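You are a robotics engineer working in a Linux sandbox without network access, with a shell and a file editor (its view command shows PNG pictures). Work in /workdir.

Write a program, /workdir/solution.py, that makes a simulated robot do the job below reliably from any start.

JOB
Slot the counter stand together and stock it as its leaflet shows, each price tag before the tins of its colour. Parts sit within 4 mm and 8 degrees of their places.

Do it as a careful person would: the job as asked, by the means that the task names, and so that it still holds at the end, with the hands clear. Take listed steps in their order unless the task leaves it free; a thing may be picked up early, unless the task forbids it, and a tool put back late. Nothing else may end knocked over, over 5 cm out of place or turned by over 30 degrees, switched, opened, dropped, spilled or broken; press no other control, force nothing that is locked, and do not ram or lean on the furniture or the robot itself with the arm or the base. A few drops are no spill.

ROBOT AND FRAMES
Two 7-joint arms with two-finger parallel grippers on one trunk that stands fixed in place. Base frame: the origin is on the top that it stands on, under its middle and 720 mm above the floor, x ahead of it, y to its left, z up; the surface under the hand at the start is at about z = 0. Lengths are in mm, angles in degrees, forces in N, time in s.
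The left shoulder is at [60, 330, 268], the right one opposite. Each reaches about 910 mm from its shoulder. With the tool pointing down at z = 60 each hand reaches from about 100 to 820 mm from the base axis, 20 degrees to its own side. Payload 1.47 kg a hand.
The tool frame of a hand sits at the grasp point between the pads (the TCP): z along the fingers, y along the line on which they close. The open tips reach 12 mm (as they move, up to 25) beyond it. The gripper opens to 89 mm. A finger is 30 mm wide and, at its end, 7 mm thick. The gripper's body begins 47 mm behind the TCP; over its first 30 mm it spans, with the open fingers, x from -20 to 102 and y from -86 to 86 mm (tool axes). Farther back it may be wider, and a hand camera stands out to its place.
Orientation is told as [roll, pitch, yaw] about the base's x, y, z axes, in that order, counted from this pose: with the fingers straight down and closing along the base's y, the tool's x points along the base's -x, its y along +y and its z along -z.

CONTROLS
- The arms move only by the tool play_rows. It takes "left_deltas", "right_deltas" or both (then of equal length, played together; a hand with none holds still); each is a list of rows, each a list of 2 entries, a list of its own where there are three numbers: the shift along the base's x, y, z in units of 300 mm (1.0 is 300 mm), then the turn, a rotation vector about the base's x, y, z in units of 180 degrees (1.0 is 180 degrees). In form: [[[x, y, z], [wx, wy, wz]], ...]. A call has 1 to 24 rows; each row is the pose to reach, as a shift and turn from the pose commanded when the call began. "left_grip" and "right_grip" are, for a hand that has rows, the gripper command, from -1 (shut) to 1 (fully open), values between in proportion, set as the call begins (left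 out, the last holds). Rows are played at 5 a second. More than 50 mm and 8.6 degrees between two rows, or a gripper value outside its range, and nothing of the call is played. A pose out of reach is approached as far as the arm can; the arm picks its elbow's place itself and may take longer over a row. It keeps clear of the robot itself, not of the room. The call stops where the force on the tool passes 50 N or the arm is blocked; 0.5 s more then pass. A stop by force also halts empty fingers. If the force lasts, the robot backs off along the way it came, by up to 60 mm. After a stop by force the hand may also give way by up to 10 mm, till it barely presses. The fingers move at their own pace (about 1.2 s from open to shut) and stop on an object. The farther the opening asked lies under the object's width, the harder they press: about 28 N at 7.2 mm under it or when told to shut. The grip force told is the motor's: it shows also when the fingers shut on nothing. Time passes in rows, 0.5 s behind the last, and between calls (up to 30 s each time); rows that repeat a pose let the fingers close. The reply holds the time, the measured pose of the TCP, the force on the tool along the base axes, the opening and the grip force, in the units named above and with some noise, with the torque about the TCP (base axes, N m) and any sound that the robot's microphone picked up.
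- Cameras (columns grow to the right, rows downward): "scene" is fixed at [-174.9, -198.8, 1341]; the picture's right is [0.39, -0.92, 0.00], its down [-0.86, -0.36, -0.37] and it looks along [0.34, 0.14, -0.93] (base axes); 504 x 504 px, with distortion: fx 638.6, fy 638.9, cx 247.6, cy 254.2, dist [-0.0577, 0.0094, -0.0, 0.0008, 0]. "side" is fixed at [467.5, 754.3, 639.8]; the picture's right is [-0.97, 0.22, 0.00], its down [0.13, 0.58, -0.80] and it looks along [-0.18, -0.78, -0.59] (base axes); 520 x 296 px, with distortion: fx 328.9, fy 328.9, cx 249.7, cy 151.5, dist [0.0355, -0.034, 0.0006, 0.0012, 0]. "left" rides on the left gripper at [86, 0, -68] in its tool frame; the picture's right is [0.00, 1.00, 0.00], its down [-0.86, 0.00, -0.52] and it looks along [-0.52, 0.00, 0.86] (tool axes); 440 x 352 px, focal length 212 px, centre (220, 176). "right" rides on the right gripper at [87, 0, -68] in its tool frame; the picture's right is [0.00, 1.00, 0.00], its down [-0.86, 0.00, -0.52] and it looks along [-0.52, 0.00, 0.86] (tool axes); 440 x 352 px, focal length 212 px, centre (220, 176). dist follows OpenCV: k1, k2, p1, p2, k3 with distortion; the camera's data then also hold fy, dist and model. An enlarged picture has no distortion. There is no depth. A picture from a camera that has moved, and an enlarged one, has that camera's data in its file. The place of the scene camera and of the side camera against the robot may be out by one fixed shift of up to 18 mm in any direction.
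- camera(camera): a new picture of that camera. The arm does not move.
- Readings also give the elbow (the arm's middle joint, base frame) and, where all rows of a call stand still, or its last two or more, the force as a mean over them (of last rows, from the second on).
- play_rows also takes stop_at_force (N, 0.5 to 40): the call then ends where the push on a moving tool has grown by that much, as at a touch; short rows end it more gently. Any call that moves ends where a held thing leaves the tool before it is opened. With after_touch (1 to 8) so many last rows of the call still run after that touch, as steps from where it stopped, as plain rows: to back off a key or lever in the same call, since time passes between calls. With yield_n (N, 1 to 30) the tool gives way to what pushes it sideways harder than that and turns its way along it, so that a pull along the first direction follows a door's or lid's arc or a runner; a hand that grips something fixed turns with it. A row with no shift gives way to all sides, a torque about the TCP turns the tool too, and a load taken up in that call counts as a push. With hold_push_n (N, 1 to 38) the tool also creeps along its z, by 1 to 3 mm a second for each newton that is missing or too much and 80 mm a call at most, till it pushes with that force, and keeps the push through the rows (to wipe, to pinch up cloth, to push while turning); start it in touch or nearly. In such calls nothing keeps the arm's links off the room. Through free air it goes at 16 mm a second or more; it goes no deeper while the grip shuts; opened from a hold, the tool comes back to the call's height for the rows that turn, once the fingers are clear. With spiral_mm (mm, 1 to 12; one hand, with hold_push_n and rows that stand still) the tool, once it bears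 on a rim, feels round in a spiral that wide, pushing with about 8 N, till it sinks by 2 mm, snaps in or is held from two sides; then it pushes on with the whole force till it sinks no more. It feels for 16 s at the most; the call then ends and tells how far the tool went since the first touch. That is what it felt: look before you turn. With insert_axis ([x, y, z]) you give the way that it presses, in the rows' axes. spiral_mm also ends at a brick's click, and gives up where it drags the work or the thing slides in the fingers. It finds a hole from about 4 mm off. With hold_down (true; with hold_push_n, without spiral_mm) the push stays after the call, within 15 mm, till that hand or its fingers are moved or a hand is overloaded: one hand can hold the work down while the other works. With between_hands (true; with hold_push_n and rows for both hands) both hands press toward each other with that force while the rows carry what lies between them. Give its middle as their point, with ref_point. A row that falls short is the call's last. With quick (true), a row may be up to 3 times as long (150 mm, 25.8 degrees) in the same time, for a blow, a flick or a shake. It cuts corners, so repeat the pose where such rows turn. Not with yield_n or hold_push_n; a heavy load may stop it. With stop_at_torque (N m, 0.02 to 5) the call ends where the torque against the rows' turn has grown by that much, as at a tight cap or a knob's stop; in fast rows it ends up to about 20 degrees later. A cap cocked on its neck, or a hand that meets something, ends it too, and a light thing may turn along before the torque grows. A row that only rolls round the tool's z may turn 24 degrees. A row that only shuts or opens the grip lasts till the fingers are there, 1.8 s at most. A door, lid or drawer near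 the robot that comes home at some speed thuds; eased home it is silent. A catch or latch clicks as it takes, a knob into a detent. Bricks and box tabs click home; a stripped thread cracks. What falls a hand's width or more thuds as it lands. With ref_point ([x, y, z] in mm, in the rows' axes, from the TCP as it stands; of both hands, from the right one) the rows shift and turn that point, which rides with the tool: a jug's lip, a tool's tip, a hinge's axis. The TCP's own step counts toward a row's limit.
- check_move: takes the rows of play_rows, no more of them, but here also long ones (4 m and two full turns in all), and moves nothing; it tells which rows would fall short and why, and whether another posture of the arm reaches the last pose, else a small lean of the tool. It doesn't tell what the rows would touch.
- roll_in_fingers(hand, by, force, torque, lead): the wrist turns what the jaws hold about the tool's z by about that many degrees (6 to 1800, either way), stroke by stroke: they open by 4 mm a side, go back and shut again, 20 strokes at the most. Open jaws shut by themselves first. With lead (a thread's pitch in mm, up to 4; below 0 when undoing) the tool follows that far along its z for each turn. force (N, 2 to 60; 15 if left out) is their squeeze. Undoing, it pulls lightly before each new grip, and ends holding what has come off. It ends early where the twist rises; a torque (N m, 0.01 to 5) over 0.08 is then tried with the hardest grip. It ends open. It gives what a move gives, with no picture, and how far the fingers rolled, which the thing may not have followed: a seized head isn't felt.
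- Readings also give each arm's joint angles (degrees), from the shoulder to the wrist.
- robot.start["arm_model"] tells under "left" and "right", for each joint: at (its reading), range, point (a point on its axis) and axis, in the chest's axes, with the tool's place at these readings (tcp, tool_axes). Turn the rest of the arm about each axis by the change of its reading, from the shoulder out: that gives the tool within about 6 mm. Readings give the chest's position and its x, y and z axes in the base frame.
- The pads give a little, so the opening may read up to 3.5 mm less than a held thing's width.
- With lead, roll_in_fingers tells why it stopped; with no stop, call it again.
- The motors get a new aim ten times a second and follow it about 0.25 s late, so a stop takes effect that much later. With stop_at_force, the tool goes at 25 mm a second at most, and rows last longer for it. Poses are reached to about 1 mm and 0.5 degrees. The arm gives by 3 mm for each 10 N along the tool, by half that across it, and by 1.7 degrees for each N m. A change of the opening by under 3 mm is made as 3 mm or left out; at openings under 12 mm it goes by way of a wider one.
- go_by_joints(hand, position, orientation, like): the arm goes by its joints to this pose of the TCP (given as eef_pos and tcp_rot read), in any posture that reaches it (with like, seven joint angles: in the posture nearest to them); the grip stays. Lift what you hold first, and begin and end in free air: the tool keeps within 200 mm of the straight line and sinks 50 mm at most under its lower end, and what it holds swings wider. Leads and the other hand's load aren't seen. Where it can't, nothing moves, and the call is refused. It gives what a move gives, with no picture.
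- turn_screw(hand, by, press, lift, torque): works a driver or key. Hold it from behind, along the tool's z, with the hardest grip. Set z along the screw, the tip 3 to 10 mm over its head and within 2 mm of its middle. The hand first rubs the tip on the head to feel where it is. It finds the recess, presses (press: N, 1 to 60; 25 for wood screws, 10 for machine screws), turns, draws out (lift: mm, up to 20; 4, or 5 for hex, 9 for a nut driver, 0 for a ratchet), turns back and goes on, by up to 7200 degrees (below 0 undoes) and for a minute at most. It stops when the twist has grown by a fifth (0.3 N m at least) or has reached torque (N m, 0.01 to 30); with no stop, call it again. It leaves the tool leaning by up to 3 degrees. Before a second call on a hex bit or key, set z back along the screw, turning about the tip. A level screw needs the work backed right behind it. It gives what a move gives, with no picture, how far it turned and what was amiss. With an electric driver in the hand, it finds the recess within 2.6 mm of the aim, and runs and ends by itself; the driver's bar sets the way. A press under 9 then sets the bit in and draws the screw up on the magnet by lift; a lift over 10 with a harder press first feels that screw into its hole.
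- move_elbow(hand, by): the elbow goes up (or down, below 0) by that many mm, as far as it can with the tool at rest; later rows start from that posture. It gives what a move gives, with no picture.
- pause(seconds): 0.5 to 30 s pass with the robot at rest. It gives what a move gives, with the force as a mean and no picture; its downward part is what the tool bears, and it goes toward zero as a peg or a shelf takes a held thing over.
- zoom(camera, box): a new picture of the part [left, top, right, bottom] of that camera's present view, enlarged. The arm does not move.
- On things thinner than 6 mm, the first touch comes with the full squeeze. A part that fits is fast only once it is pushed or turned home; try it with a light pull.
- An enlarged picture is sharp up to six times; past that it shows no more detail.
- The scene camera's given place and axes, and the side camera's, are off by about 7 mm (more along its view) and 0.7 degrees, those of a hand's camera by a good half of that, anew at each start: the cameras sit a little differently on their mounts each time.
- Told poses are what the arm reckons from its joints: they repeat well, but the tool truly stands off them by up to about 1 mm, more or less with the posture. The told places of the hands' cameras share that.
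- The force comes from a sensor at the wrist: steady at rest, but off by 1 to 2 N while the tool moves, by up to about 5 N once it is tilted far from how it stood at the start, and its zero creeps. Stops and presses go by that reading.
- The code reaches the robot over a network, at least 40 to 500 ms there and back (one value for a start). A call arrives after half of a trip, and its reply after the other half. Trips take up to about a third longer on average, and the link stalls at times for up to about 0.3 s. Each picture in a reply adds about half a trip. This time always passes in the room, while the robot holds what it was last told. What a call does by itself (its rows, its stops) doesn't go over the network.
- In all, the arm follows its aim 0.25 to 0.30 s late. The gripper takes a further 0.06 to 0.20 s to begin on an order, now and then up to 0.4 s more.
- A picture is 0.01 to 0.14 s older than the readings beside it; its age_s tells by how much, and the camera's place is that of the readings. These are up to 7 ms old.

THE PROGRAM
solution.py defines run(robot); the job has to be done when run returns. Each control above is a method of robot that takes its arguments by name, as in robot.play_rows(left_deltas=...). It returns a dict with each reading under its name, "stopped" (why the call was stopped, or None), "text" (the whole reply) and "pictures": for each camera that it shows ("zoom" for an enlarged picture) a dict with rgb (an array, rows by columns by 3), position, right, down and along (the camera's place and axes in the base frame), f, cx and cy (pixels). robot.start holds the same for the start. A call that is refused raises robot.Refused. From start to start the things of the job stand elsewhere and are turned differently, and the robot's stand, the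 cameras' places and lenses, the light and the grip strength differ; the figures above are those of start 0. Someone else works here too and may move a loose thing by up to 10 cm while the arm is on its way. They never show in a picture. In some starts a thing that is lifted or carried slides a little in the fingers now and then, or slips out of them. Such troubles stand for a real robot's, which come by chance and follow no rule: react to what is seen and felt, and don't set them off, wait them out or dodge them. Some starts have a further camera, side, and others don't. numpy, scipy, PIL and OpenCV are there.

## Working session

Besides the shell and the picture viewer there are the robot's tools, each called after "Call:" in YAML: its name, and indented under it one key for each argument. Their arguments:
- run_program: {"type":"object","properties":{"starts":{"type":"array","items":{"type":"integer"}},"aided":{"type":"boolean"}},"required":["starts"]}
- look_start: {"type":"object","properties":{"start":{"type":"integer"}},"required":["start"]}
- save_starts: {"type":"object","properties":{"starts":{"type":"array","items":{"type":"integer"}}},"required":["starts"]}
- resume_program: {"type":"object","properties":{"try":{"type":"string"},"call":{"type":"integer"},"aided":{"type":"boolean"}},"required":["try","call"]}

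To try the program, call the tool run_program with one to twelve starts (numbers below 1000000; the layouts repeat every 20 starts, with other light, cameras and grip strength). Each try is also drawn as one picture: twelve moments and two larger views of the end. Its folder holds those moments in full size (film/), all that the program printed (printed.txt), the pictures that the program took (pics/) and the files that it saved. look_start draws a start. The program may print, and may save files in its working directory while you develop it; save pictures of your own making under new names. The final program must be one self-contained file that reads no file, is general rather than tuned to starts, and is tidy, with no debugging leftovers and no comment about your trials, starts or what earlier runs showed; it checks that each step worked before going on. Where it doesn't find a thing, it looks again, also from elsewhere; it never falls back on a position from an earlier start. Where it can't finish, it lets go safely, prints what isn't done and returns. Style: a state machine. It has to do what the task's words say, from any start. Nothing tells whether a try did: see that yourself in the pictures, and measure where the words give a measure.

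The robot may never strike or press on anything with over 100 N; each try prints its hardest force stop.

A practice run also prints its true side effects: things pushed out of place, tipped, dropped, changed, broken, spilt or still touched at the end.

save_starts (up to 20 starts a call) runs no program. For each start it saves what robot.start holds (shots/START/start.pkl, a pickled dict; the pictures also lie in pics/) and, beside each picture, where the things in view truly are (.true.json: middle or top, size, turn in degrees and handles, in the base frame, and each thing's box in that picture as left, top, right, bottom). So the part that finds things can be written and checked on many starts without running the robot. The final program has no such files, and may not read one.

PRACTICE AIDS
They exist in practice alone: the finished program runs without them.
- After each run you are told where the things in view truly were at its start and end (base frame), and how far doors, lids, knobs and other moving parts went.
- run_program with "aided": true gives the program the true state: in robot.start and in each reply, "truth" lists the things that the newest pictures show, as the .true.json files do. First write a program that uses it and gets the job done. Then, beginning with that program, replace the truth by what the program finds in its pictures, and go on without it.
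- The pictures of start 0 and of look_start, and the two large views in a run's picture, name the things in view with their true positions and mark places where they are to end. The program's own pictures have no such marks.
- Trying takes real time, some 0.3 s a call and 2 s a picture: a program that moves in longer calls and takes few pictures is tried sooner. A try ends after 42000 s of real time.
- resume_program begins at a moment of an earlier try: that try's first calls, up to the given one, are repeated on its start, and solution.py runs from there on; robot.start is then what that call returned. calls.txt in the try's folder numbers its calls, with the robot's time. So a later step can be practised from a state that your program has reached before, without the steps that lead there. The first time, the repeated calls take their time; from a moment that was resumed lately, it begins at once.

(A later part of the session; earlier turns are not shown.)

```bash
cd /workdir && cat src/40_vision.py
```

```text
# ------------------------------------------------------------------ vision

# Under white light: log(red / green) and log(blue / green), the share of both that is
# left in glare, and the greatest brightness against the table's.
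COLOURS = {"strawberry": (0.95, -0.17, 0.3, 2), "pandan": (-1.2, -0.03, 0.17, 2), "vanilla": (0.12, -0.38, 0.6, 2),
           "red": (1.4, -0.2, 0.3, 1), "brown": (0.45, -0.25, 0.6, 0.6), "orange": (0.62, -1.0, 0.65, 2),
           "cream": (0.12, -0.34, 0.65, 2), "wood": (0.27, -0.6, 0.65, 1.2), "grey": (0, 0, 0.65, 0.55),
           "blue": (-0.2, 1.1, 0.5, 1), "paper": (0.02, -0.1, 0.65, 2)}
ANY_WAY = np.ones(6)
FLAT_WAY = np.array([1, 1, 0, 0, 0, 1])


def told_pose(picture):
    return frame(picture["position"], picture["down"], picture["along"])


class Camera:
    """A camera; `pose` is how it truly sits against its told place."""

    def __init__(self, name, picture):
        self.name, self.pose, self.cast = name, np.eye(4), np.zeros(2)
        self.whole = View(Station(self, told_pose(picture)), picture)
        self.balance(self.whole)

    def balance(self, view):
        """Learn the colour cast from the bright, pale parts of a wide view."""
        pale = (view.brightness > 0.6) & (norm(view.chroma) < 0.4)
        if pale.any():
            self.cast = np.median(view.chroma[pale], axis=0)


class Station:
    """Where a camera stood for one or more views, and what parts of the robot were in the way."""

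    def __init__(self, camera, pose, screens=()):
        self.camera, self.pose, self.screens = camera, pose, list(screens)


class View:
    """A picture, and how things in the model show in it."""

    def __init__(self, station, picture):
        self.station, self.camera = station, station.camera
        self.focal, self.centre = picture["f"], np.array([picture["cx"], picture["cy"]]) - 0.5
        self.rgb = cv2.GaussianBlur(np.asarray(picture["rgb"], np.float32), (0, 0), 0.7)
        self.size = np.array(self.rgb.shape[1::-1])
        self.maps = {}

    @property
    def eye(self):
        return self.station.pose @ self.camera.pose

    def pixels(self, points):
        local = apply(inv(self.eye), points.reshape(-1, 3)).reshape(points.shape)
        return self.centre + local[..., :2] * (self.focal / np.maximum(local[..., 2:], 1))

    def rays(self, pixels):
        """Directions through the pixels, in the camera's axes."""
        return np.column_stack([(pixels - self.centre) / self.focal, np.ones(len(pixels))])

    def pixel_size(self, points):
        return np.maximum(apply(inv(self.eye), points)[..., 2], 20) / self.focal

    def read(self, image, points):
        """The image's values where the points show; zero outside it."""
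        back = inv(self.eye)
        across, down, depth = back[:3, :3] @ points.reshape(-1, 3).T + back[:3, 3:]
        scale = self.focal / np.maximum(depth, 1)
        column, row = across * scale + self.centre[0] + 0.5, down * scale + self.centre[1] + 0.5
        inside = np.flatnonzero((column > 0) & (column < self.size[0]) & (row > 0) & (row < self.size[1]))
        values = np.zeros(depth.shape + image.shape[2:], np.float32)
        values[inside] = image[row[inside].astype(int), column[inside].astype(int)]
        return values.reshape(points.shape[:-1] + image.shape[2:])

    def sees(self, points, bodies, own=None):
        pixels = self.pixels(points)
        seen = ((pixels > 3) & (pixels < self.size - 4)).all(-1)
        for body in [*bodies, *self.station.screens]:
            if seen.any():
                seen[seen] = ~body.hides(self.eye[:3, 3], points[seen], -0.3 if body is own else 1.2)
        return seen

    # colours

    @cached_property
    def chroma(self):
        logs = np.log(self.rgb + 6)
        return logs[..., ::2] - logs[..., 1:2]

    @cached_property
    def brightness(self):
        return self.rgb.max(-1) / max(np.percentile(self.rgb[::4, ::4].max(-1), 90), 1)

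    def likeness(self, colour):
        """For each pixel, from 0 to 1, how well it has that colour, in light or in shade."""
        if colour not in self.maps:
            *tint, palest, brightest = COLOURS[colour]
            chroma = self.chroma - self.camera.cast
            depth = np.clip(chroma @ tint / max(np.dot(tint, tint), 1e-6), palest, 2.2)
            off = norm(chroma - depth[..., None] * tint) / (0.07 + 0.17 * depth * max(norm(tint), 0.3))
            self.maps[colour] = np.float32((self.brightness < brightest) / (1 + off**4))
        return self.maps[colour]

    def beside(self, colour):
        """For each pixel, how much an edge there speaks for a thing of that colour."""
        if ("beside", colour) not in self.maps:
            near = cv2.dilate(cv2.blur(self.likeness(colour), (3, 3)), np.ones((7, 7)))
            self.maps["beside", colour] = np.minimum(0.3 + near, 1)
        return self.maps["beside", colour]

    # edges

    @cached_property
    def slopes(self):
        """The squared colour gradient, with its direction as a doubled angle, against the grain."""
        across, down = cv2.Sobel(self.rgb, -1, 1, 0) / 8, cv2.Sobel(self.rgb, -1, 0, 1) / 8
        slopes = np.dstack([(across**2 - down**2).sum(-1), 2 * (across * down).sum(-1)])
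        return slopes / np.float32(np.clip(8 * np.percentile(norm(slopes[::3, ::3]), 35), 0.8, 12))

    def edge_map(self, colour, blur):
        """Thin edges by that colour, with their directions, spread over about `blur` pixels."""
        if "thin" not in self.maps:
            power = norm(self.slopes)
            crest = (power / (cv2.dilate(power, np.ones((3, 3))) + 1e-6)) ** 3
            self.maps["thin"] = self.slopes * (crest / (power + 2))[..., None]
        blur = 1.5 ** max(round(np.log(blur) / np.log(1.5)), 0)
        if (colour, blur) not in self.maps:
            edges = self.maps["thin"] * self.beside(colour)[..., None]
            spread = cv2.GaussianBlur(edges, (0, 0), blur) * np.float32(1.8 * blur)
            self.maps[colour, blur] = spread / np.maximum(norm(spread), 1)[..., None]
        return self.maps[colour, blur]

    def outline(self, body, bodies):
        """The body's edge points in sight, their directions (camera axes) and normals in the picture."""
        into_view = inv(self.eye) @ body.pose
        dots, ways = body.shape.edges(inv(into_view)[:3, 3])
        ways = ways @ into_view[:3, :3].T
        planes = np.cross(unit(apply(into_view, dots)), ways)
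        kept = (norm(planes) > 0.2) & self.sees(apply(body.pose, dots), bodies, body)
        return dots[kept], ways[kept], unit(planes[kept, :2])

    def match(self, body, bodies, reach):
        """Edge points of the body, the sight plane of the picture's edge by each, and where there is one."""
        dots, ways, normals = self.outline(body, bodies)
        if not len(dots):
            return dots, ways, np.zeros(0, bool)
        points = apply(body.pose, dots)
        pixels, reach = self.pixels(points), np.clip(reach / self.pixel_size(points), 1.5, 40)[:, None]
        steps = span(np.ceil(reach.max()) + 1, 1)
        spots = np.float32(pixels[:, None] + steps[:, None] * normals[:, None])
        slopes = cv2.remap(self.slopes, spots, None, cv2.INTER_CUBIC)
        strength = np.sqrt(np.maximum(2 * (slopes * doubled(normals)[:, None]).sum(-1) - norm(slopes), 0))
        before, at, after = strength[:, :-2], strength[:, 1:-1], strength[:, 2:]
        offsets = steps[1:-1] + 0.5 * (after - before) / np.maximum(2 * at - before - after, 1e-6)
        merit = ((at >= before) & (at > after) & (at > 1) & (np.abs(offsets) < reach)) * at / (at + 2)
        merit *= cv2.remap(self.beside(body.colour), spots[:, 1:-1], None, cv2.INTER_LINEAR)
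        merit /= 1 + 2 * (offsets / reach) ** 2
        offset = np.take_along_axis(offsets, merit.argmax(-1)[:, None], -1)
        return dots, unit(np.cross(self.rays(pixels + offset * normals), ways)), merit.max(-1) > 0


def doubled(normals):
    return np.stack([normals[..., 0] ** 2 - normals[..., 1] ** 2, 2 * normals[..., 0] * normals[..., 1]], -1)


def thinned(count, most):
    """Indices of at most so many of `count` items, evenly spread."""
    return np.linspace(0, count - 1, min(count, most)).astype(int)


def leverage(pose, points, normals):
    """How far a shift or turn of the pose, in its own axes, moves the points along the normals."""
    moments = np.radians(np.cross(points - pose[:3, 3], normals))
    return np.hstack([normals @ pose[:3, :3], moments @ pose[:3, :3]])


def fit(views, shown, bodies, play, reaches=(2.5, 1.5, 1, 0.7)):
    """Move things until the edges of the `shown` bodies lie on those in the views.

    `play` gives, for each body, view or camera that may move, how far it may well
    be off in each of its own six directions. Returns the same for what doubt is left.
    """
    things = list(play)
    starts, scale = [thing.pose for thing in things], np.concatenate([play[thing] for thing in things])
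    state = np.zeros(len(scale))
    for reach in reaches:
        matches = [(view, body, *view.match(body, bodies, reach)) for view in views for body in shown]
        for _ in range(4):
            stiffness, pull = np.eye(len(state)), -state
            for view, body, dots, planes, found in matches:
                points, normals = apply(body.pose, dots[found]), planes[found] @ view.eye[:3, :3].T
                misses, grain = ((points - view.eye[:3, 3]) * normals).sum(-1), view.pixel_size(points)
                rows = np.zeros((len(points), len(things), 6))
                for index, thing in enumerate(things):
                    if thing in (body, body.base):
                        rows[:, index] = leverage(thing.pose, points, normals)
                    elif thing in (view.station, view.camera):
                        rows[:, index] = -leverage(view.eye, points, normals)
                rows = rows.reshape(len(points), len(state)) * scale
                weights = (1 + (misses / np.maximum(0.6 * reach, grain)) ** 2) ** -2 / (0.5 + 2 * grain**2)
                stiffness, pull = stiffness + rows.T * weights @ rows, pull - rows.T @ (weights * misses)
            state = state + np.linalg.solve(stiffness, pull)
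            for thing, start, step in zip(things, starts, (state * scale).reshape(-1, 6)):
                thing.pose = start @ pose_of(step[:3], step[3:])
    return dict(zip(things, (np.sqrt(np.diag(inv(stiffness))) * scale).reshape(-1, 6)))


def merits(views, body, bodies, poses, blur):
    """How well edges and colour bear out each of the poses, which lie near the body's own."""
    total, weight = np.zeros(len(poses)), 0.2
    for view in views:
        dots, _, normals = view.outline(body, bodies)
        skin = body.shape.skin[view.sees(apply(body.pose, body.shape.skin), bodies, body)]
        if len(dots) and len(skin):
            some, share = thinned(len(dots), 200), min(4 * len(dots) / len(body.shape.dots), 1)
            edges = view.edge_map(body.colour, blur / view.pixel_size(body.place))
            edges = view.read(edges, apply(poses, dots[some]))
            colour = view.read(view.likeness(body.colour), apply(poses, skin[thinned(len(skin), 80)]))
            total += share * ((edges * doubled(normals[some])).sum(-1).mean(-1) + colour.mean(-1)) / 2
            weight += share
    return total / weight


def climb(views, body, bodies, play, rounds=6):
    """Move the body, within about its play, to where it best suits the views; returns its merit there."""
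    chance, size = np.random.default_rng(0), norm(body.shape.high - body.shape.low) / 2
    start, state = body.pose, np.zeros(6)
    for turn in range(rounds):
        states = state + chance.normal(size=(300, 6)) * np.linspace(0, 1, 300)[:, None] ** 0.6 * 0.62**turn
        poses = start @ pose_of(*np.split(states * play, 2, axis=1))
        blur = max(0.3 * 0.62**turn * max(*play[:3], size * np.radians(max(play[3:]))), 0.5)
        best = (merits(views, body, bodies, poses, blur) - 0.002 * (states**2) @ (play > 0)).argmax()
        body.pose, state = poses[best], states[best]
    fit(views, [body], bodies, {body: play / 2}, (2, 1))
    return merits(views, body, bodies, body.pose[None], 0.6)[0]


def support(views, body, bodies):
    """What shares of the body's edges and of its skin the views bear out, and what share they see."""
    edges = np.concatenate([view.match(body, bodies, 0.8)[2] for view in views])
    skin = apply(body.pose, body.shape.skin)
    colour = np.concatenate([view.read(view.likeness(body.colour), skin[view.sees(skin, bodies, body)])
                             for view in views])
    return edges.sum() / max(len(edges), 1), colour.sum() / max(len(colour), 1), len(edges) / len(body.shape.dots)


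def open_pixels(view, body, bodies, height):
    """1 for each pixel where the body could show at that height, and not be taken for a like one."""
    others = [other for other in bodies if other is not body]
    alike = [other for other in others if other.colour and body.colour
             and norm(np.subtract(COLOURS[other.colour], COLOURS[body.colour])[:2]) < 0.5
             and (other.colour == "grey") == (body.colour == "grey")]
    columns, rows = (np.arange(1.5, size, 4) for size in view.size)
    eye, rays = view.eye[:3, 3], view.rays(grid(rows, columns)[:, ::-1]) @ view.eye[:3, :3].T
    rays *= (height - eye[2]) / np.minimum(rays[:, 2:], -0.1)
    free = view.sees(eye + rays, others)
    for other in alike:
        free &= ~other.hides(eye, eye + 2 * rays, 2)
    return cv2.resize(np.float32(free).reshape(len(rows), -1), tuple(view.size), interpolation=cv2.INTER_NEAREST)


def search(views, body, bodies, places, turns, play, tries=4):
    """Put the body where it best suits the views, from among the places and turns; returns its merit."""
    shape = body.shape
    marks, some = shape.skin[thinned(len(shape.skin), 40)], thinned(len(shape.dots), 90)
    masks = [open_pixels(view, body, bodies, places[:, 2].mean() + 2) for view in views]
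    maps = [np.dstack([mask * view.likeness(body.colour), mask]) for view, mask in zip(views, masks)]

    def coloured(points):
        hits, counts = sum(view.read(image, points).mean(-2) for view, image in zip(views, maps)).T
        return hits / (counts + 0.5)

    def edged(poses):
        dots, ends = apply(poses, shape.dots[some]), apply(poses, shape.dots[some] + shape.ways[some])
        hits = counts = 0
        for view, mask in zip(views, masks):
            edges = view.edge_map(body.colour, 0.35 * max(play[:3]) / view.pixel_size(dots[0, 0])) * mask[..., None]
            hits -= (view.read(edges, dots) * doubled(unit(view.pixels(ends) - view.pixels(dots)))).sum(-1).mean(-1)
            counts += view.read(mask, dots).mean(-1)
        return hits / (counts + 0.5)

    cloud = np.random.default_rng(0).permutation(apply(turns, marks).reshape(-1, 3))[:32]
    places = places[np.argsort(-coloured(places[:, None] + 0.8 * cloud))[:16000 // len(turns)]]
    poses = (pose_of(places)[:, None] @ turns).reshape(-1, 4, 4)
    poses = poses[np.argsort(-coloured(apply(poses, marks)))[:5000]]
    spots = apply(poses, marks)
    scores, results = coloured(spots) + 1.5 * edged(poses), []
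    bodies = [other for other in bodies if other is not body] + [body]
    for _ in range(min(tries, len(poses))):
        body.pose = poses[scores.argmax()]
        scores[norm(spots - spots[scores.argmax()]).mean(-1) < 2 * max(play[:3])] = -1
        results.append((climb(views, body, bodies, play), body.pose))
    merit, body.pose = max(results, key=lambda result: result[0])
    return merit


def read_plan_view(views, leaflet, bodies, poses):
    """Put the leaflet where its picture from above shows best; returns the flavours' order and a score."""
    def spots(xs, ys):
        return apply(poses @ PLAN_VIEW, PLAN_SCALE * grid(xs, ys, [0]))

    discs, dark = spots((-RING_X, 0, RING_X), (-RING_Y, RING_Y)), spots((-93, -31, 31, 93), (-78, -48, 18, 48, 80))
    tints, darkness, weight = 0, 0, 0.3
    for view in views:
        seen = view.read(open_pixels(view, leaflet, bodies, 45), discs).min(-1)
        likeness = np.dstack([cv2.blur(view.likeness(flavour), (3, 3)) for flavour in FLAVOURS])
        tints = tints + seen[:, None, None] * view.read(likeness, discs)
        darkness = darkness + seen * (view.read(view.brightness, dark) < 0.5).mean(-1)
        weight = weight + seen
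    columns = (tints / weight[:, None, None]).reshape(-1, 3, 2, 3).min(2)
    orders = list(itertools.permutations(range(3)))
    scores = np.array([(columns[:, range(3), order].prod(-1) * darkness / weight) ** 0.25 for order in orders])
    order, best = np.unravel_index(scores.argmax(), scores.shape)
    leaflet.pose = poses[best]
    return [FLAVOURS[index] for index in orders[order]], scores.max()
```

```bash
cd /workdir && cat src/50_arm.py src/60_cell.py src/65_seats.py
```

```text
# -------------------------------------------------------------------- arms

class Setback(Exception):
    """A step did not work; the state machine looks again and tries anew."""


class Unseen(Setback):
    """Something could not be brought into view."""


def ball_gaps(middles, radii, others, other_radii):
    """Least gap, for each set of balls in middles (n, k, 3), to the other balls."""
    squares = ((middles**2).sum(-1)[..., None] + (others**2).sum(-1)[..., None, :]
               - 2 * middles @ np.swapaxes(others, -1, -2))
    return (np.sqrt(np.maximum(squares, 0)) - radii[:, None] - other_radii).min((-1, -2))


def room_for(middles, radii, bodies, within=40):
    """Least gap, up to `within`, from each set of balls (n, k, 3) to the bodies."""
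    room = np.full(len(middles), float(within))
    reach = within + np.max(radii)
    low, high = middles.min(1) - reach, middles.max(1) + reach
    for body in bodies:
        corners = body.corners
        near = ((low < corners.max(0)) & (high > corners.min(0))).all(-1) & (room > -5)
        if near.any():
            room[near] = np.minimum(room[near], (body.distance(middles[near], reach) - radii).min(-1))
    return room


def hand_room(tools, gap, bodies, within=40):
    """Least gap from the gripper, at each tool pose, to the bodies and the table."""
    middles, radii = gripper_balls(round(gap))
    middles = apply(tools, middles)
    return np.minimum(room_for(middles, radii, bodies, within), (middles[..., 2] - radii).min(-1))


class Balls:
    """An arm's links as they stand in a camera's way."""

    def __init__(self, middles, radii):
        self.middles, self.radii = middles, radii

    def hides(self, eye, points, grown):
        rays, middles = unit(points - eye), self.middles - eye
        nearest = np.clip(rays @ middles.T, 0, norm(points - eye)[:, None])[..., None] * rays[:, None]
        return (norm(nearest - middles) < self.radii + grown).any(-1)


class Arm:
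    """One arm: its readings, its clearance in the model, and its moves."""

    TRAVEL_ROOM = 25
    RESTS = ([(swing, -45, 0, 105, 0, 120) for swing in (-35, 0)]
             + [(swing, -15, 0, 70, 0, 125) for swing in (-10, -35, -65, -95, -125)])

    def __init__(self, cell, hand):
        self.cell, self.hand = cell, hand
        self.load, self.hold = None, None  # the part in the fingers and its pose in the tool frame

    def reading(self, name):
        return np.array(self.cell.readings[f"{self.hand}_{name}"], float)

    @property
    def other(self):
        return next(arm for arm in self.cell.arms.values() if arm is not self)

    @property
    def tool(self):
        turn = Rotation.from_euler("xyz", self.reading("tcp_rot"), degrees=True)
        return pose_of(self.reading("eef_pos"), turn.as_rotvec(degrees=True)) @ DOWN

    @property
    def joints(self):
        return self.reading("joint angles")

    @property
    def gap(self):
        return float(np.clip(self.reading("finger_gap"), 0, FULL_GAP))

    @property
    def force(self):
        return self.reading("ft_force")

    def screens(self):
        """The parts of this arm that may hide something."""
        return [Balls(*arm_balls(self.hand, self.joints))] + [
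            Body("gripper", shape, pose=self.tool) for shape in (fingers(round(self.gap)), HOUSING)]

    # clearance

    def hand_balls(self, tools):
        """A few large balls round the gripper and its load."""
        balls = np.array([(0, 14, 0, 26), (0, -14, 0, 26), (0, 36, -48, 28), (0, -36, -48, 28),
                          (0, 0, -105, 54), (88, 0, -80, 24)], float)
        balls[:4, 1] += np.sign(balls[:4, 1]) * max(self.gap - 50, 0) * 0.6
        if self.load is not None:
            spots = grid(*(span(half - 14, 30) if half > 25 else [0] for half in self.load.shape.high))
            balls = np.vstack([balls, np.column_stack([apply(self.hold, spots), np.full(len(spots), 22)])])
        return apply(tools, balls[:, :3]), balls[:, 3]

    def balls(self, joints):
        """Balls round the whole arm, from its column to its load."""
        links, hand = arm_balls(self.hand, joints), self.hand_balls(link_poses(self.hand, joints)[-1])
        return np.concatenate([links[0], hand[0]], -2), np.concatenate([links[1], hand[1]])

    def elbow_room(self, joints, other_joints):
        """Least gap, in each posture, to the other arm in the given one."""
        return ball_gaps(*self.balls(joints), *self.other.balls(other_joints)) - SELF_MARGIN

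    def link_room(self, joints, bodies):
        """Least gap, in each posture, from the links to the bodies and from the hand to its own column."""
        middles, radii = self.balls(joints)
        column, links = len(LINK_BALLS[0] + LINK_BALLS[1]), sum(map(len, LINK_BALLS.values()))
        return np.minimum(room_for(middles[:, column:links], radii[column:links], bodies),
                          ball_gaps(middles[:, links:], radii[links:], middles[:, :column], radii[:column]))

    def room(self, joints, alone=False):
        """Least gap, in each posture, from the arm, its hand and its load to anything else."""
        tools, bodies = link_poses(self.hand, joints)[-1], self.cell.obstacles()
        room = np.minimum(self.link_room(joints, bodies), hand_room(tools, self.gap, bodies))
        if not alone:
            room = np.minimum(room, self.elbow_room(joints, self.other.joints))
        if self.load is not None:
            points = apply(tools @ self.hold, self.load.shape.feelers[::2])
            room = np.minimum(room, np.minimum(room_for(points, 0, bodies), points[..., 2].min(-1)))
        return room

    # routes

    def stretch(self, start, end):
        """Postures, some 20 mm or 4 degrees of the tool apart, on the straight way in joint space."""
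        tools = link_poses(self.hand, np.linspace(start, end, 11))[-1]
        shift, turn = apart(tools[:-1], tools[1:])
        return np.linspace(start, end, int(np.maximum(shift / 20, turn / 4).sum()) + 3)

    def route(self, goal, alone=False):
        """Postures that lead from here to the goal posture with room all round, or None."""
        ends = np.array([self.joints, goal])
        end_tools, end_room = link_poses(self.hand, ends)[-1], self.room(ends, alone)
        stops = list(ends)
        for tool, joints in zip(end_tools, ends):
            raised = posture(self.hand, moved(tool, np.outer((50, 110, 180, 260), Z)))
            stops += [stop for stop in raised if np.abs(stop - joints).max() < 70]
        for swing, roll in ((ends[0, 0], ends[0, 6]), (goal[0], goal[6]), (42, ends[0, 6]),
                            (42, goal[6]), (42, ends[:, 6].mean())):
            stops += [np.array([swing, -38, 0, 120, 0, 98, roll]), np.array([swing, -12, 0, 92, 0, 100, roll])]

        @lru_cache(maxsize=None)
        def free(first, second):
            joints = self.stretch(stops[first], stops[second])
            need = np.full(len(joints), float(self.TRAVEL_ROOM))
            for tool, room in zip(end_tools, end_room):
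                shift, turn = apart(tool, link_poses(self.hand, joints)[-1])
                need = np.minimum(need, min(0.7 * room, room - 2) + 0.08 * (shift + 2 * turn))
            return all((self.room(joints[start::3], alone) >= need[start::3]).all() for start in range(3))

        costs = np.abs((np.array(stops)[:, None] - stops) * [1.6, 1.4, 1, 1.4, 1, 1, 1])
        costs = costs.max(-1) + 0.2 * costs.sum(-1) + 15
        ways = [(0, *vias, 1) for count in range(4) for vias in itertools.permutations(range(2, len(stops)), count)]
        for way in sorted(ways, key=lambda way: costs[way[:-1], way[1:]].sum()):
            legs = list(zip(way[:-1], way[1:]))
            if all(free(*pair) for pair in legs[-1:] + legs[:-1]):
                return np.array(stops)[list(way)]
        return None

    # moves by the joints

    def follow(self, way):
        if way is None:
            raise Setback(f"the {self.hand} arm has no free way")
        for start, end in zip(way[:-1], way[1:]):
            count = int(np.ceil(np.abs((end - start) / [55, 50, 60, 60, 90, 90, 170]).max()))
            for joints in np.linspace(start, end, count + 1)[1:]:
                tool = link_poses(self.hand, joints)[-1]
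                turn = Rotation.from_matrix((tool @ DOWN)[:3, :3]).as_euler("xyz", degrees=True)
                reply = self.cell.call("go_by_joints", hand=self.hand, position=tool[:3, 3].tolist(),
                                       orientation=turn.tolist(), like=joints.tolist())
                if reply["stopped"] or apart(self.tool, tool)[0] > 8:
                    raise Setback(f"the {self.hand} arm was stopped on its way")

    def travel(self, goal, *later):
        """Go through free air to a posture; the other arm makes way, also for the later ones."""
        needed = np.array([goal, *later])
        if np.isnan(needed).any():
            raise Setback(f"a pose is out of the {self.hand} arm's reach")
        way = self.route(goal) if self.elbow_room(needed, self.other.joints).min() > self.TRAVEL_ROOM else None
        if way is None:
            way = self.route(goal, alone=True)
            if way is not None:
                self.other.make_way(np.vstack([needed, *map(self.stretch, way[:-1], way[1:])]))
                way = self.route(goal)
        self.follow(way)

    def rests(self):
        """Drawn-in postures beside the work, with the wrist's roll as it is."""
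        return np.array([(*rest, np.clip(self.joints[6], -140, 140)) for rest in self.RESTS])

    def make_way(self, postures):
        """Go to a rest that leaves room for these postures of the other arm."""
        rests = sorted(self.rests(), key=lambda rest: -min(self.other.elbow_room(postures, rest).min(), 60))
        if np.abs(rests[0] - self.joints).max() > 5:
            self.follow(next((way for way in map(self.route, rests) if way is not None), None))

    def park(self):
        self.make_way(self.other.joints[None])

    def draw_in(self):
        """Bring the hand up and back to its own column, through the space that the arm fills."""
        out = self.tool[:3, 3] - shoulder(self.hand)
        swing = SENSE[self.hand] * np.degrees(np.arctan2(out[1], out[0]))
        self.follow(np.array([self.joints, [swing, *self.rests()[0, 1:]]]))

    # moves of the tool

    def play(self, tools, gap=None, **options):
        """Go through the tool poses, a row each; True if the robot stopped the move."""
        if gap is not None:
            options[f"{self.hand}_grip"] = float(np.clip(2 * gap / FULL_GAP - 1, -1, 1))
        for first in range(0, len(tools), 22):
            here = self.tool
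            rows = [[((tool[:3, 3] - here[:3, 3]) / 300).tolist(), (turn_of(tool @ inv(here)) / 180).tolist()]
                    for tool in tools[first:first + 22]]
            if self.cell.call("play_rows", **{f"{self.hand}_deltas": rows}, **options)["stopped"]:
                return True
            if apart(self.tool, tools[first:first + 22][-1])[0] > 8:
                raise Setback(f"the {self.hand} arm fell short of its way")
        return False

    def glide(self, tool, step=30, **options):
        """Go straight to the tool pose, `step` mm a row; True if the robot stopped the move."""
        here = self.tool
        shift, turn = tool[:3, 3] - here[:3, 3], turn_of(inv(here) @ tool)
        count = int(max(norm(shift) / step, norm(turn) / min(7.5, step))) + 1
        parts = np.arange(1, count + 1)[:, None] / count
        return self.play(moved(here @ pose_of(turn=parts * turn), parts * shift), **options)

    def settle(self, tool):
        """Take out what error is left after a move."""
        for _ in range(3):
            shift, turn = apart(self.tool, tool)
            if shift < 0.4 and turn < 0.2:
                break
            self.glide(tool)

    def feel_to(self, tool, step=5, force=6):
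        """Go straight to the tool pose, slowly; something in the way is a setback."""
        if self.glide(tool, step, stop_at_force=force):
            raise Setback(f"the {self.hand} hand met something")

    def set_gap(self, gap):
        if abs(gap - self.gap) > 1:
            self.play([self.tool], gap)

    def rise(self):
        """Lift the hand straight out of any tight place."""
        tools = moved(self.tool, np.outer(np.arange(0, 260, 20), way_up(self.tool)))
        joints = posture(self.hand, tools)
        joints[0] = self.joints
        tools, joints = tools[~np.isnan(joints[:, 0])], joints[~np.isnan(joints[:, 0])]
        free = np.minimum(self.room(joints, alone=True), self.TRAVEL_ROOM).argmax()
        if free:
            self.glide(tools[free], 10)


# -------------------------------------------------------------------- cell

class Cell:
    """The robot, its cameras, and the model of what stands round it."""

    def __init__(self, robot):
        self.robot, self.readings = robot, dict(robot.start)
        self.arms = {hand: Arm(self, hand) for hand in HANDS}
        self.cameras = {name: Camera(name, picture) for name, picture in robot.start["pictures"].items()}
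        self.mounts = {hand: inv(arm.tool) @ self.cameras[hand].whole.eye for hand, arm in self.arms.items()}
        self.bodies = [Body("pole", POLE, pose=np.eye(4))]
        self.keep_out = [HEAD, LOW_ZONE, TALL_ZONE]

    def call(self, control, **arguments):
        try:
            reply = getattr(self.robot, control)(**arguments)
        except self.robot.Refused as refusal:
            raise Setback(f"{control} was refused: {refusal}") from refusal
        self.readings.update(reply)
        for arm in self.arms.values():
            if arm.load is not None:
                arm.load.pose = arm.tool @ arm.hold
        return reply

    def known(self):
        return [body for body in self.bodies if body.own_pose is not None]

    def obstacles(self):
        loads = [arm.load for arm in self.arms.values()]
        return [body for body in self.known() if body not in loads] + [
            Body("zone", shape, pose=np.eye(4)) for shape in self.keep_out]

    def station(self, name):
        camera = self.cameras[name]
        if name in HANDS:
            camera.whole.station.pose = self.arms[name].tool @ self.mounts[name]
        return Station(camera, camera.whole.station.pose,
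                       [screen for arm in self.arms.values() for screen in arm.screens()])

    def shoot(self, station, points=None, grain=0.5):
        """Up to four enlarged views that cover the points, at about `grain` mm a pixel or finer."""
        whole = station.camera.whole
        boxes = [np.r_[0, 0, whole.size]]
        if points is not None:
            pixels, margin = whole.pixels(points), 2 + 8 / whole.pixel_size(points.mean(0))
            low = np.clip(pixels.min(0) - margin, 0, whole.size)
            size = np.clip(pixels.max(0) + margin, 0, whole.size) - low
            zoom = np.clip(whole.pixel_size(points.mean(0)) / grain, 1, 6)
            counts = np.clip(np.ceil(size * zoom / whole.size - 0.2), 1, 2)
            half = whole.size * np.clip((size / counts / whole.size).max(), 1 / 6, 1) / 2
            middles = np.clip(low + (grid(*map(np.arange, counts)) + 0.5) * size / counts, half, whole.size - half)
            boxes = np.hstack([middles - half, middles + half])
        return [View(station, self.call("zoom", camera=station.camera.name, box=box.tolist())["pictures"]["zoom"])
                for box in boxes]

    def viewpoints(self, arm, points, towards):
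        """Postures from which the arm's camera sees the points, each with a cost, the best first."""
        middle = (points.min(0) + points.max(0)) / 2
        nearest = max(1.7 * norm(points - middle).max(), 190)
        ways = grid(np.arange(0, 360, 20), (15, 30, 45, 60))
        ways = np.vstack([Rotation.from_euler("ZY", ways, degrees=True).apply(Z), unit(towards)])
        offsets = np.vstack([ways * (nearest + more) for more in (0, 70, 160, 270)])
        bodies = [*self.known(), Balls(*arm_balls(arm.other.hand, arm.other.joints)), *arm.other.screens()[1:]]
        here = arm.tool @ self.mounts[arm.hand]
        into_tool = inv(self.mounts[arm.hand] @ pose_of(turn=10 * X))
        rolls = pose_of(turn=np.outer(np.arange(0, 360, 20), Z))
        joints, costs = [], []
        for index, offset in enumerate([here[:3, 3] - middle, *offsets]):
            astray = angle(offset, np.array(towards)).min()
            if astray > 75:
                continue
            tools = frame(middle + offset, X, -offset) @ rolls @ into_tool if index else arm.tool[None]
            postures = posture(arm.hand, tools) if index else arm.joints[None]
            usable = ~np.isnan(postures[:, 0])
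            if not usable.any():
                continue
            hidden = np.any([body.hides(middle + offset, points, -0.3) for body in bodies], 0)
            local = apply(inv(tools[usable] @ self.mounts[arm.hand]), points)
            beside = (np.abs(local[..., :2] / np.maximum(local[..., 2:], 1) + (0, 0.2)) > (1, 0.62)).any(-1)
            joints.append(postures[usable])
            costs.append(astray + 90 * (hidden | beside).mean(-1) + 0.03 * norm(offset) + 10 * bool(index)
                         + 0.05 * np.abs(postures[usable] - arm.joints).max(-1)
                         + 0.1 * angle(tools[usable, :3, 2], -Z)
                         + 0.08 * np.maximum(SENSE[arm.hand] * tools[usable, 1, 3], 0))
        if not costs:
            return []
        joints, costs = np.vstack(joints), np.concatenate(costs)
        return [(costs[index], arm, joints[index]) for index in np.argsort(costs)]

    def look(self, points, towards, arms=None, busy=None):
        """Bring a hand's camera to where it sees the points, from about one of the directions.

        With `busy`, the other arm stays where it is and keeps room for these postures.
        """
        choices = [choice for arm in arms or self.arms.values()
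                   for choice in self.viewpoints(arm, points[thinned(len(points), 60)], towards)]
        tries = 0
        for _, arm, joints in sorted(choices, key=lambda choice: choice[0]):
            if busy is not None and arm.other.elbow_room(busy, joints).min() < 35:
                continue
            if np.array_equal(joints, arm.joints):
                return self.station(arm.hand)
            if tries < 5 and arm.room(joints[None], busy is None)[0] > 35:
                tries += 1
                if arm.route(joints, busy is None) is not None:
                    arm.travel(joints)
                    return self.station(arm.hand)
        raise Unseen("no place to look from")


# ------------------------------------------------------------------- seats

@dataclass
class Seat:
    """A part's place in the stand, in the foot's frame."""
    name: str
    pose: np.ndarray
    lead: float  # how far above its place the part begins to be guided
    part: Body = None
    tries: int = 0

    def poses(self, shape):
        """The part's poses in this seat that look alike, each with a cost for facing another way."""
        turns = span(180, 18)[1:] if shape is TIN else np.array([0] if shape is SIDE else [0, 180])
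        return [(self.pose @ pose_of(turn=turn * Z), 0.06 * abs(turn)) for turn in turns]

    def watched_from(self, foot):
        """Directions from which a part in this seat shows its face."""
        turns = (-35, 0, 35, 145, 180, 215) if "board" in self.name else (-50, -25, 0, 25, 50)
        return [(foot.pose @ self.pose @ pose_of(turn=turn * Z))[:3, :3] @ (0, -1, 0.9) for turn in turns]


def seats_for(flavours):
    """The seats in the order of the leaflet's steps, for the flavours from left to right."""
    seats = [Seat("side board", pose_of((x, 0, PLATE_TOP + SIDE.high[2]), 90 * Z), GROOVE_TOP - PLATE_TOP)
             for x in (-GROOVE_X, GROOVE_X)]
    for name in ("header", "middle", "front"):
        (y, floor), (height, depth) = SIDE_SLOTS[name], CROSS_BOARDS[name]
        top = PLATE_TOP + SIDE.high[2] + floor - depth + height
        seats.append(Seat(f"{name} board", pose_of((0, y, top - height / 2)), side_rim(y + 5) - floor + depth))
    columns = list(zip(flavours, (-RING_X, 0, RING_X)))
    seats += [Seat(f"{flavour} tag", pose_of((x, y, top + TAG_BRIDGE - TAG_HALF[2])), 2 * TAG_HALF[2] - TAG_BRIDGE)
              for flavour, x in columns]
    return seats + [Seat(f"{flavour} tin", pose_of((x, row, floor + TIN_HEIGHT / 2)), RING_HEIGHT)
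                    for row, floor in ((RING_Y, STEP_TOP), (-RING_Y, PLATE_TOP)) for flavour, x in columns]
```

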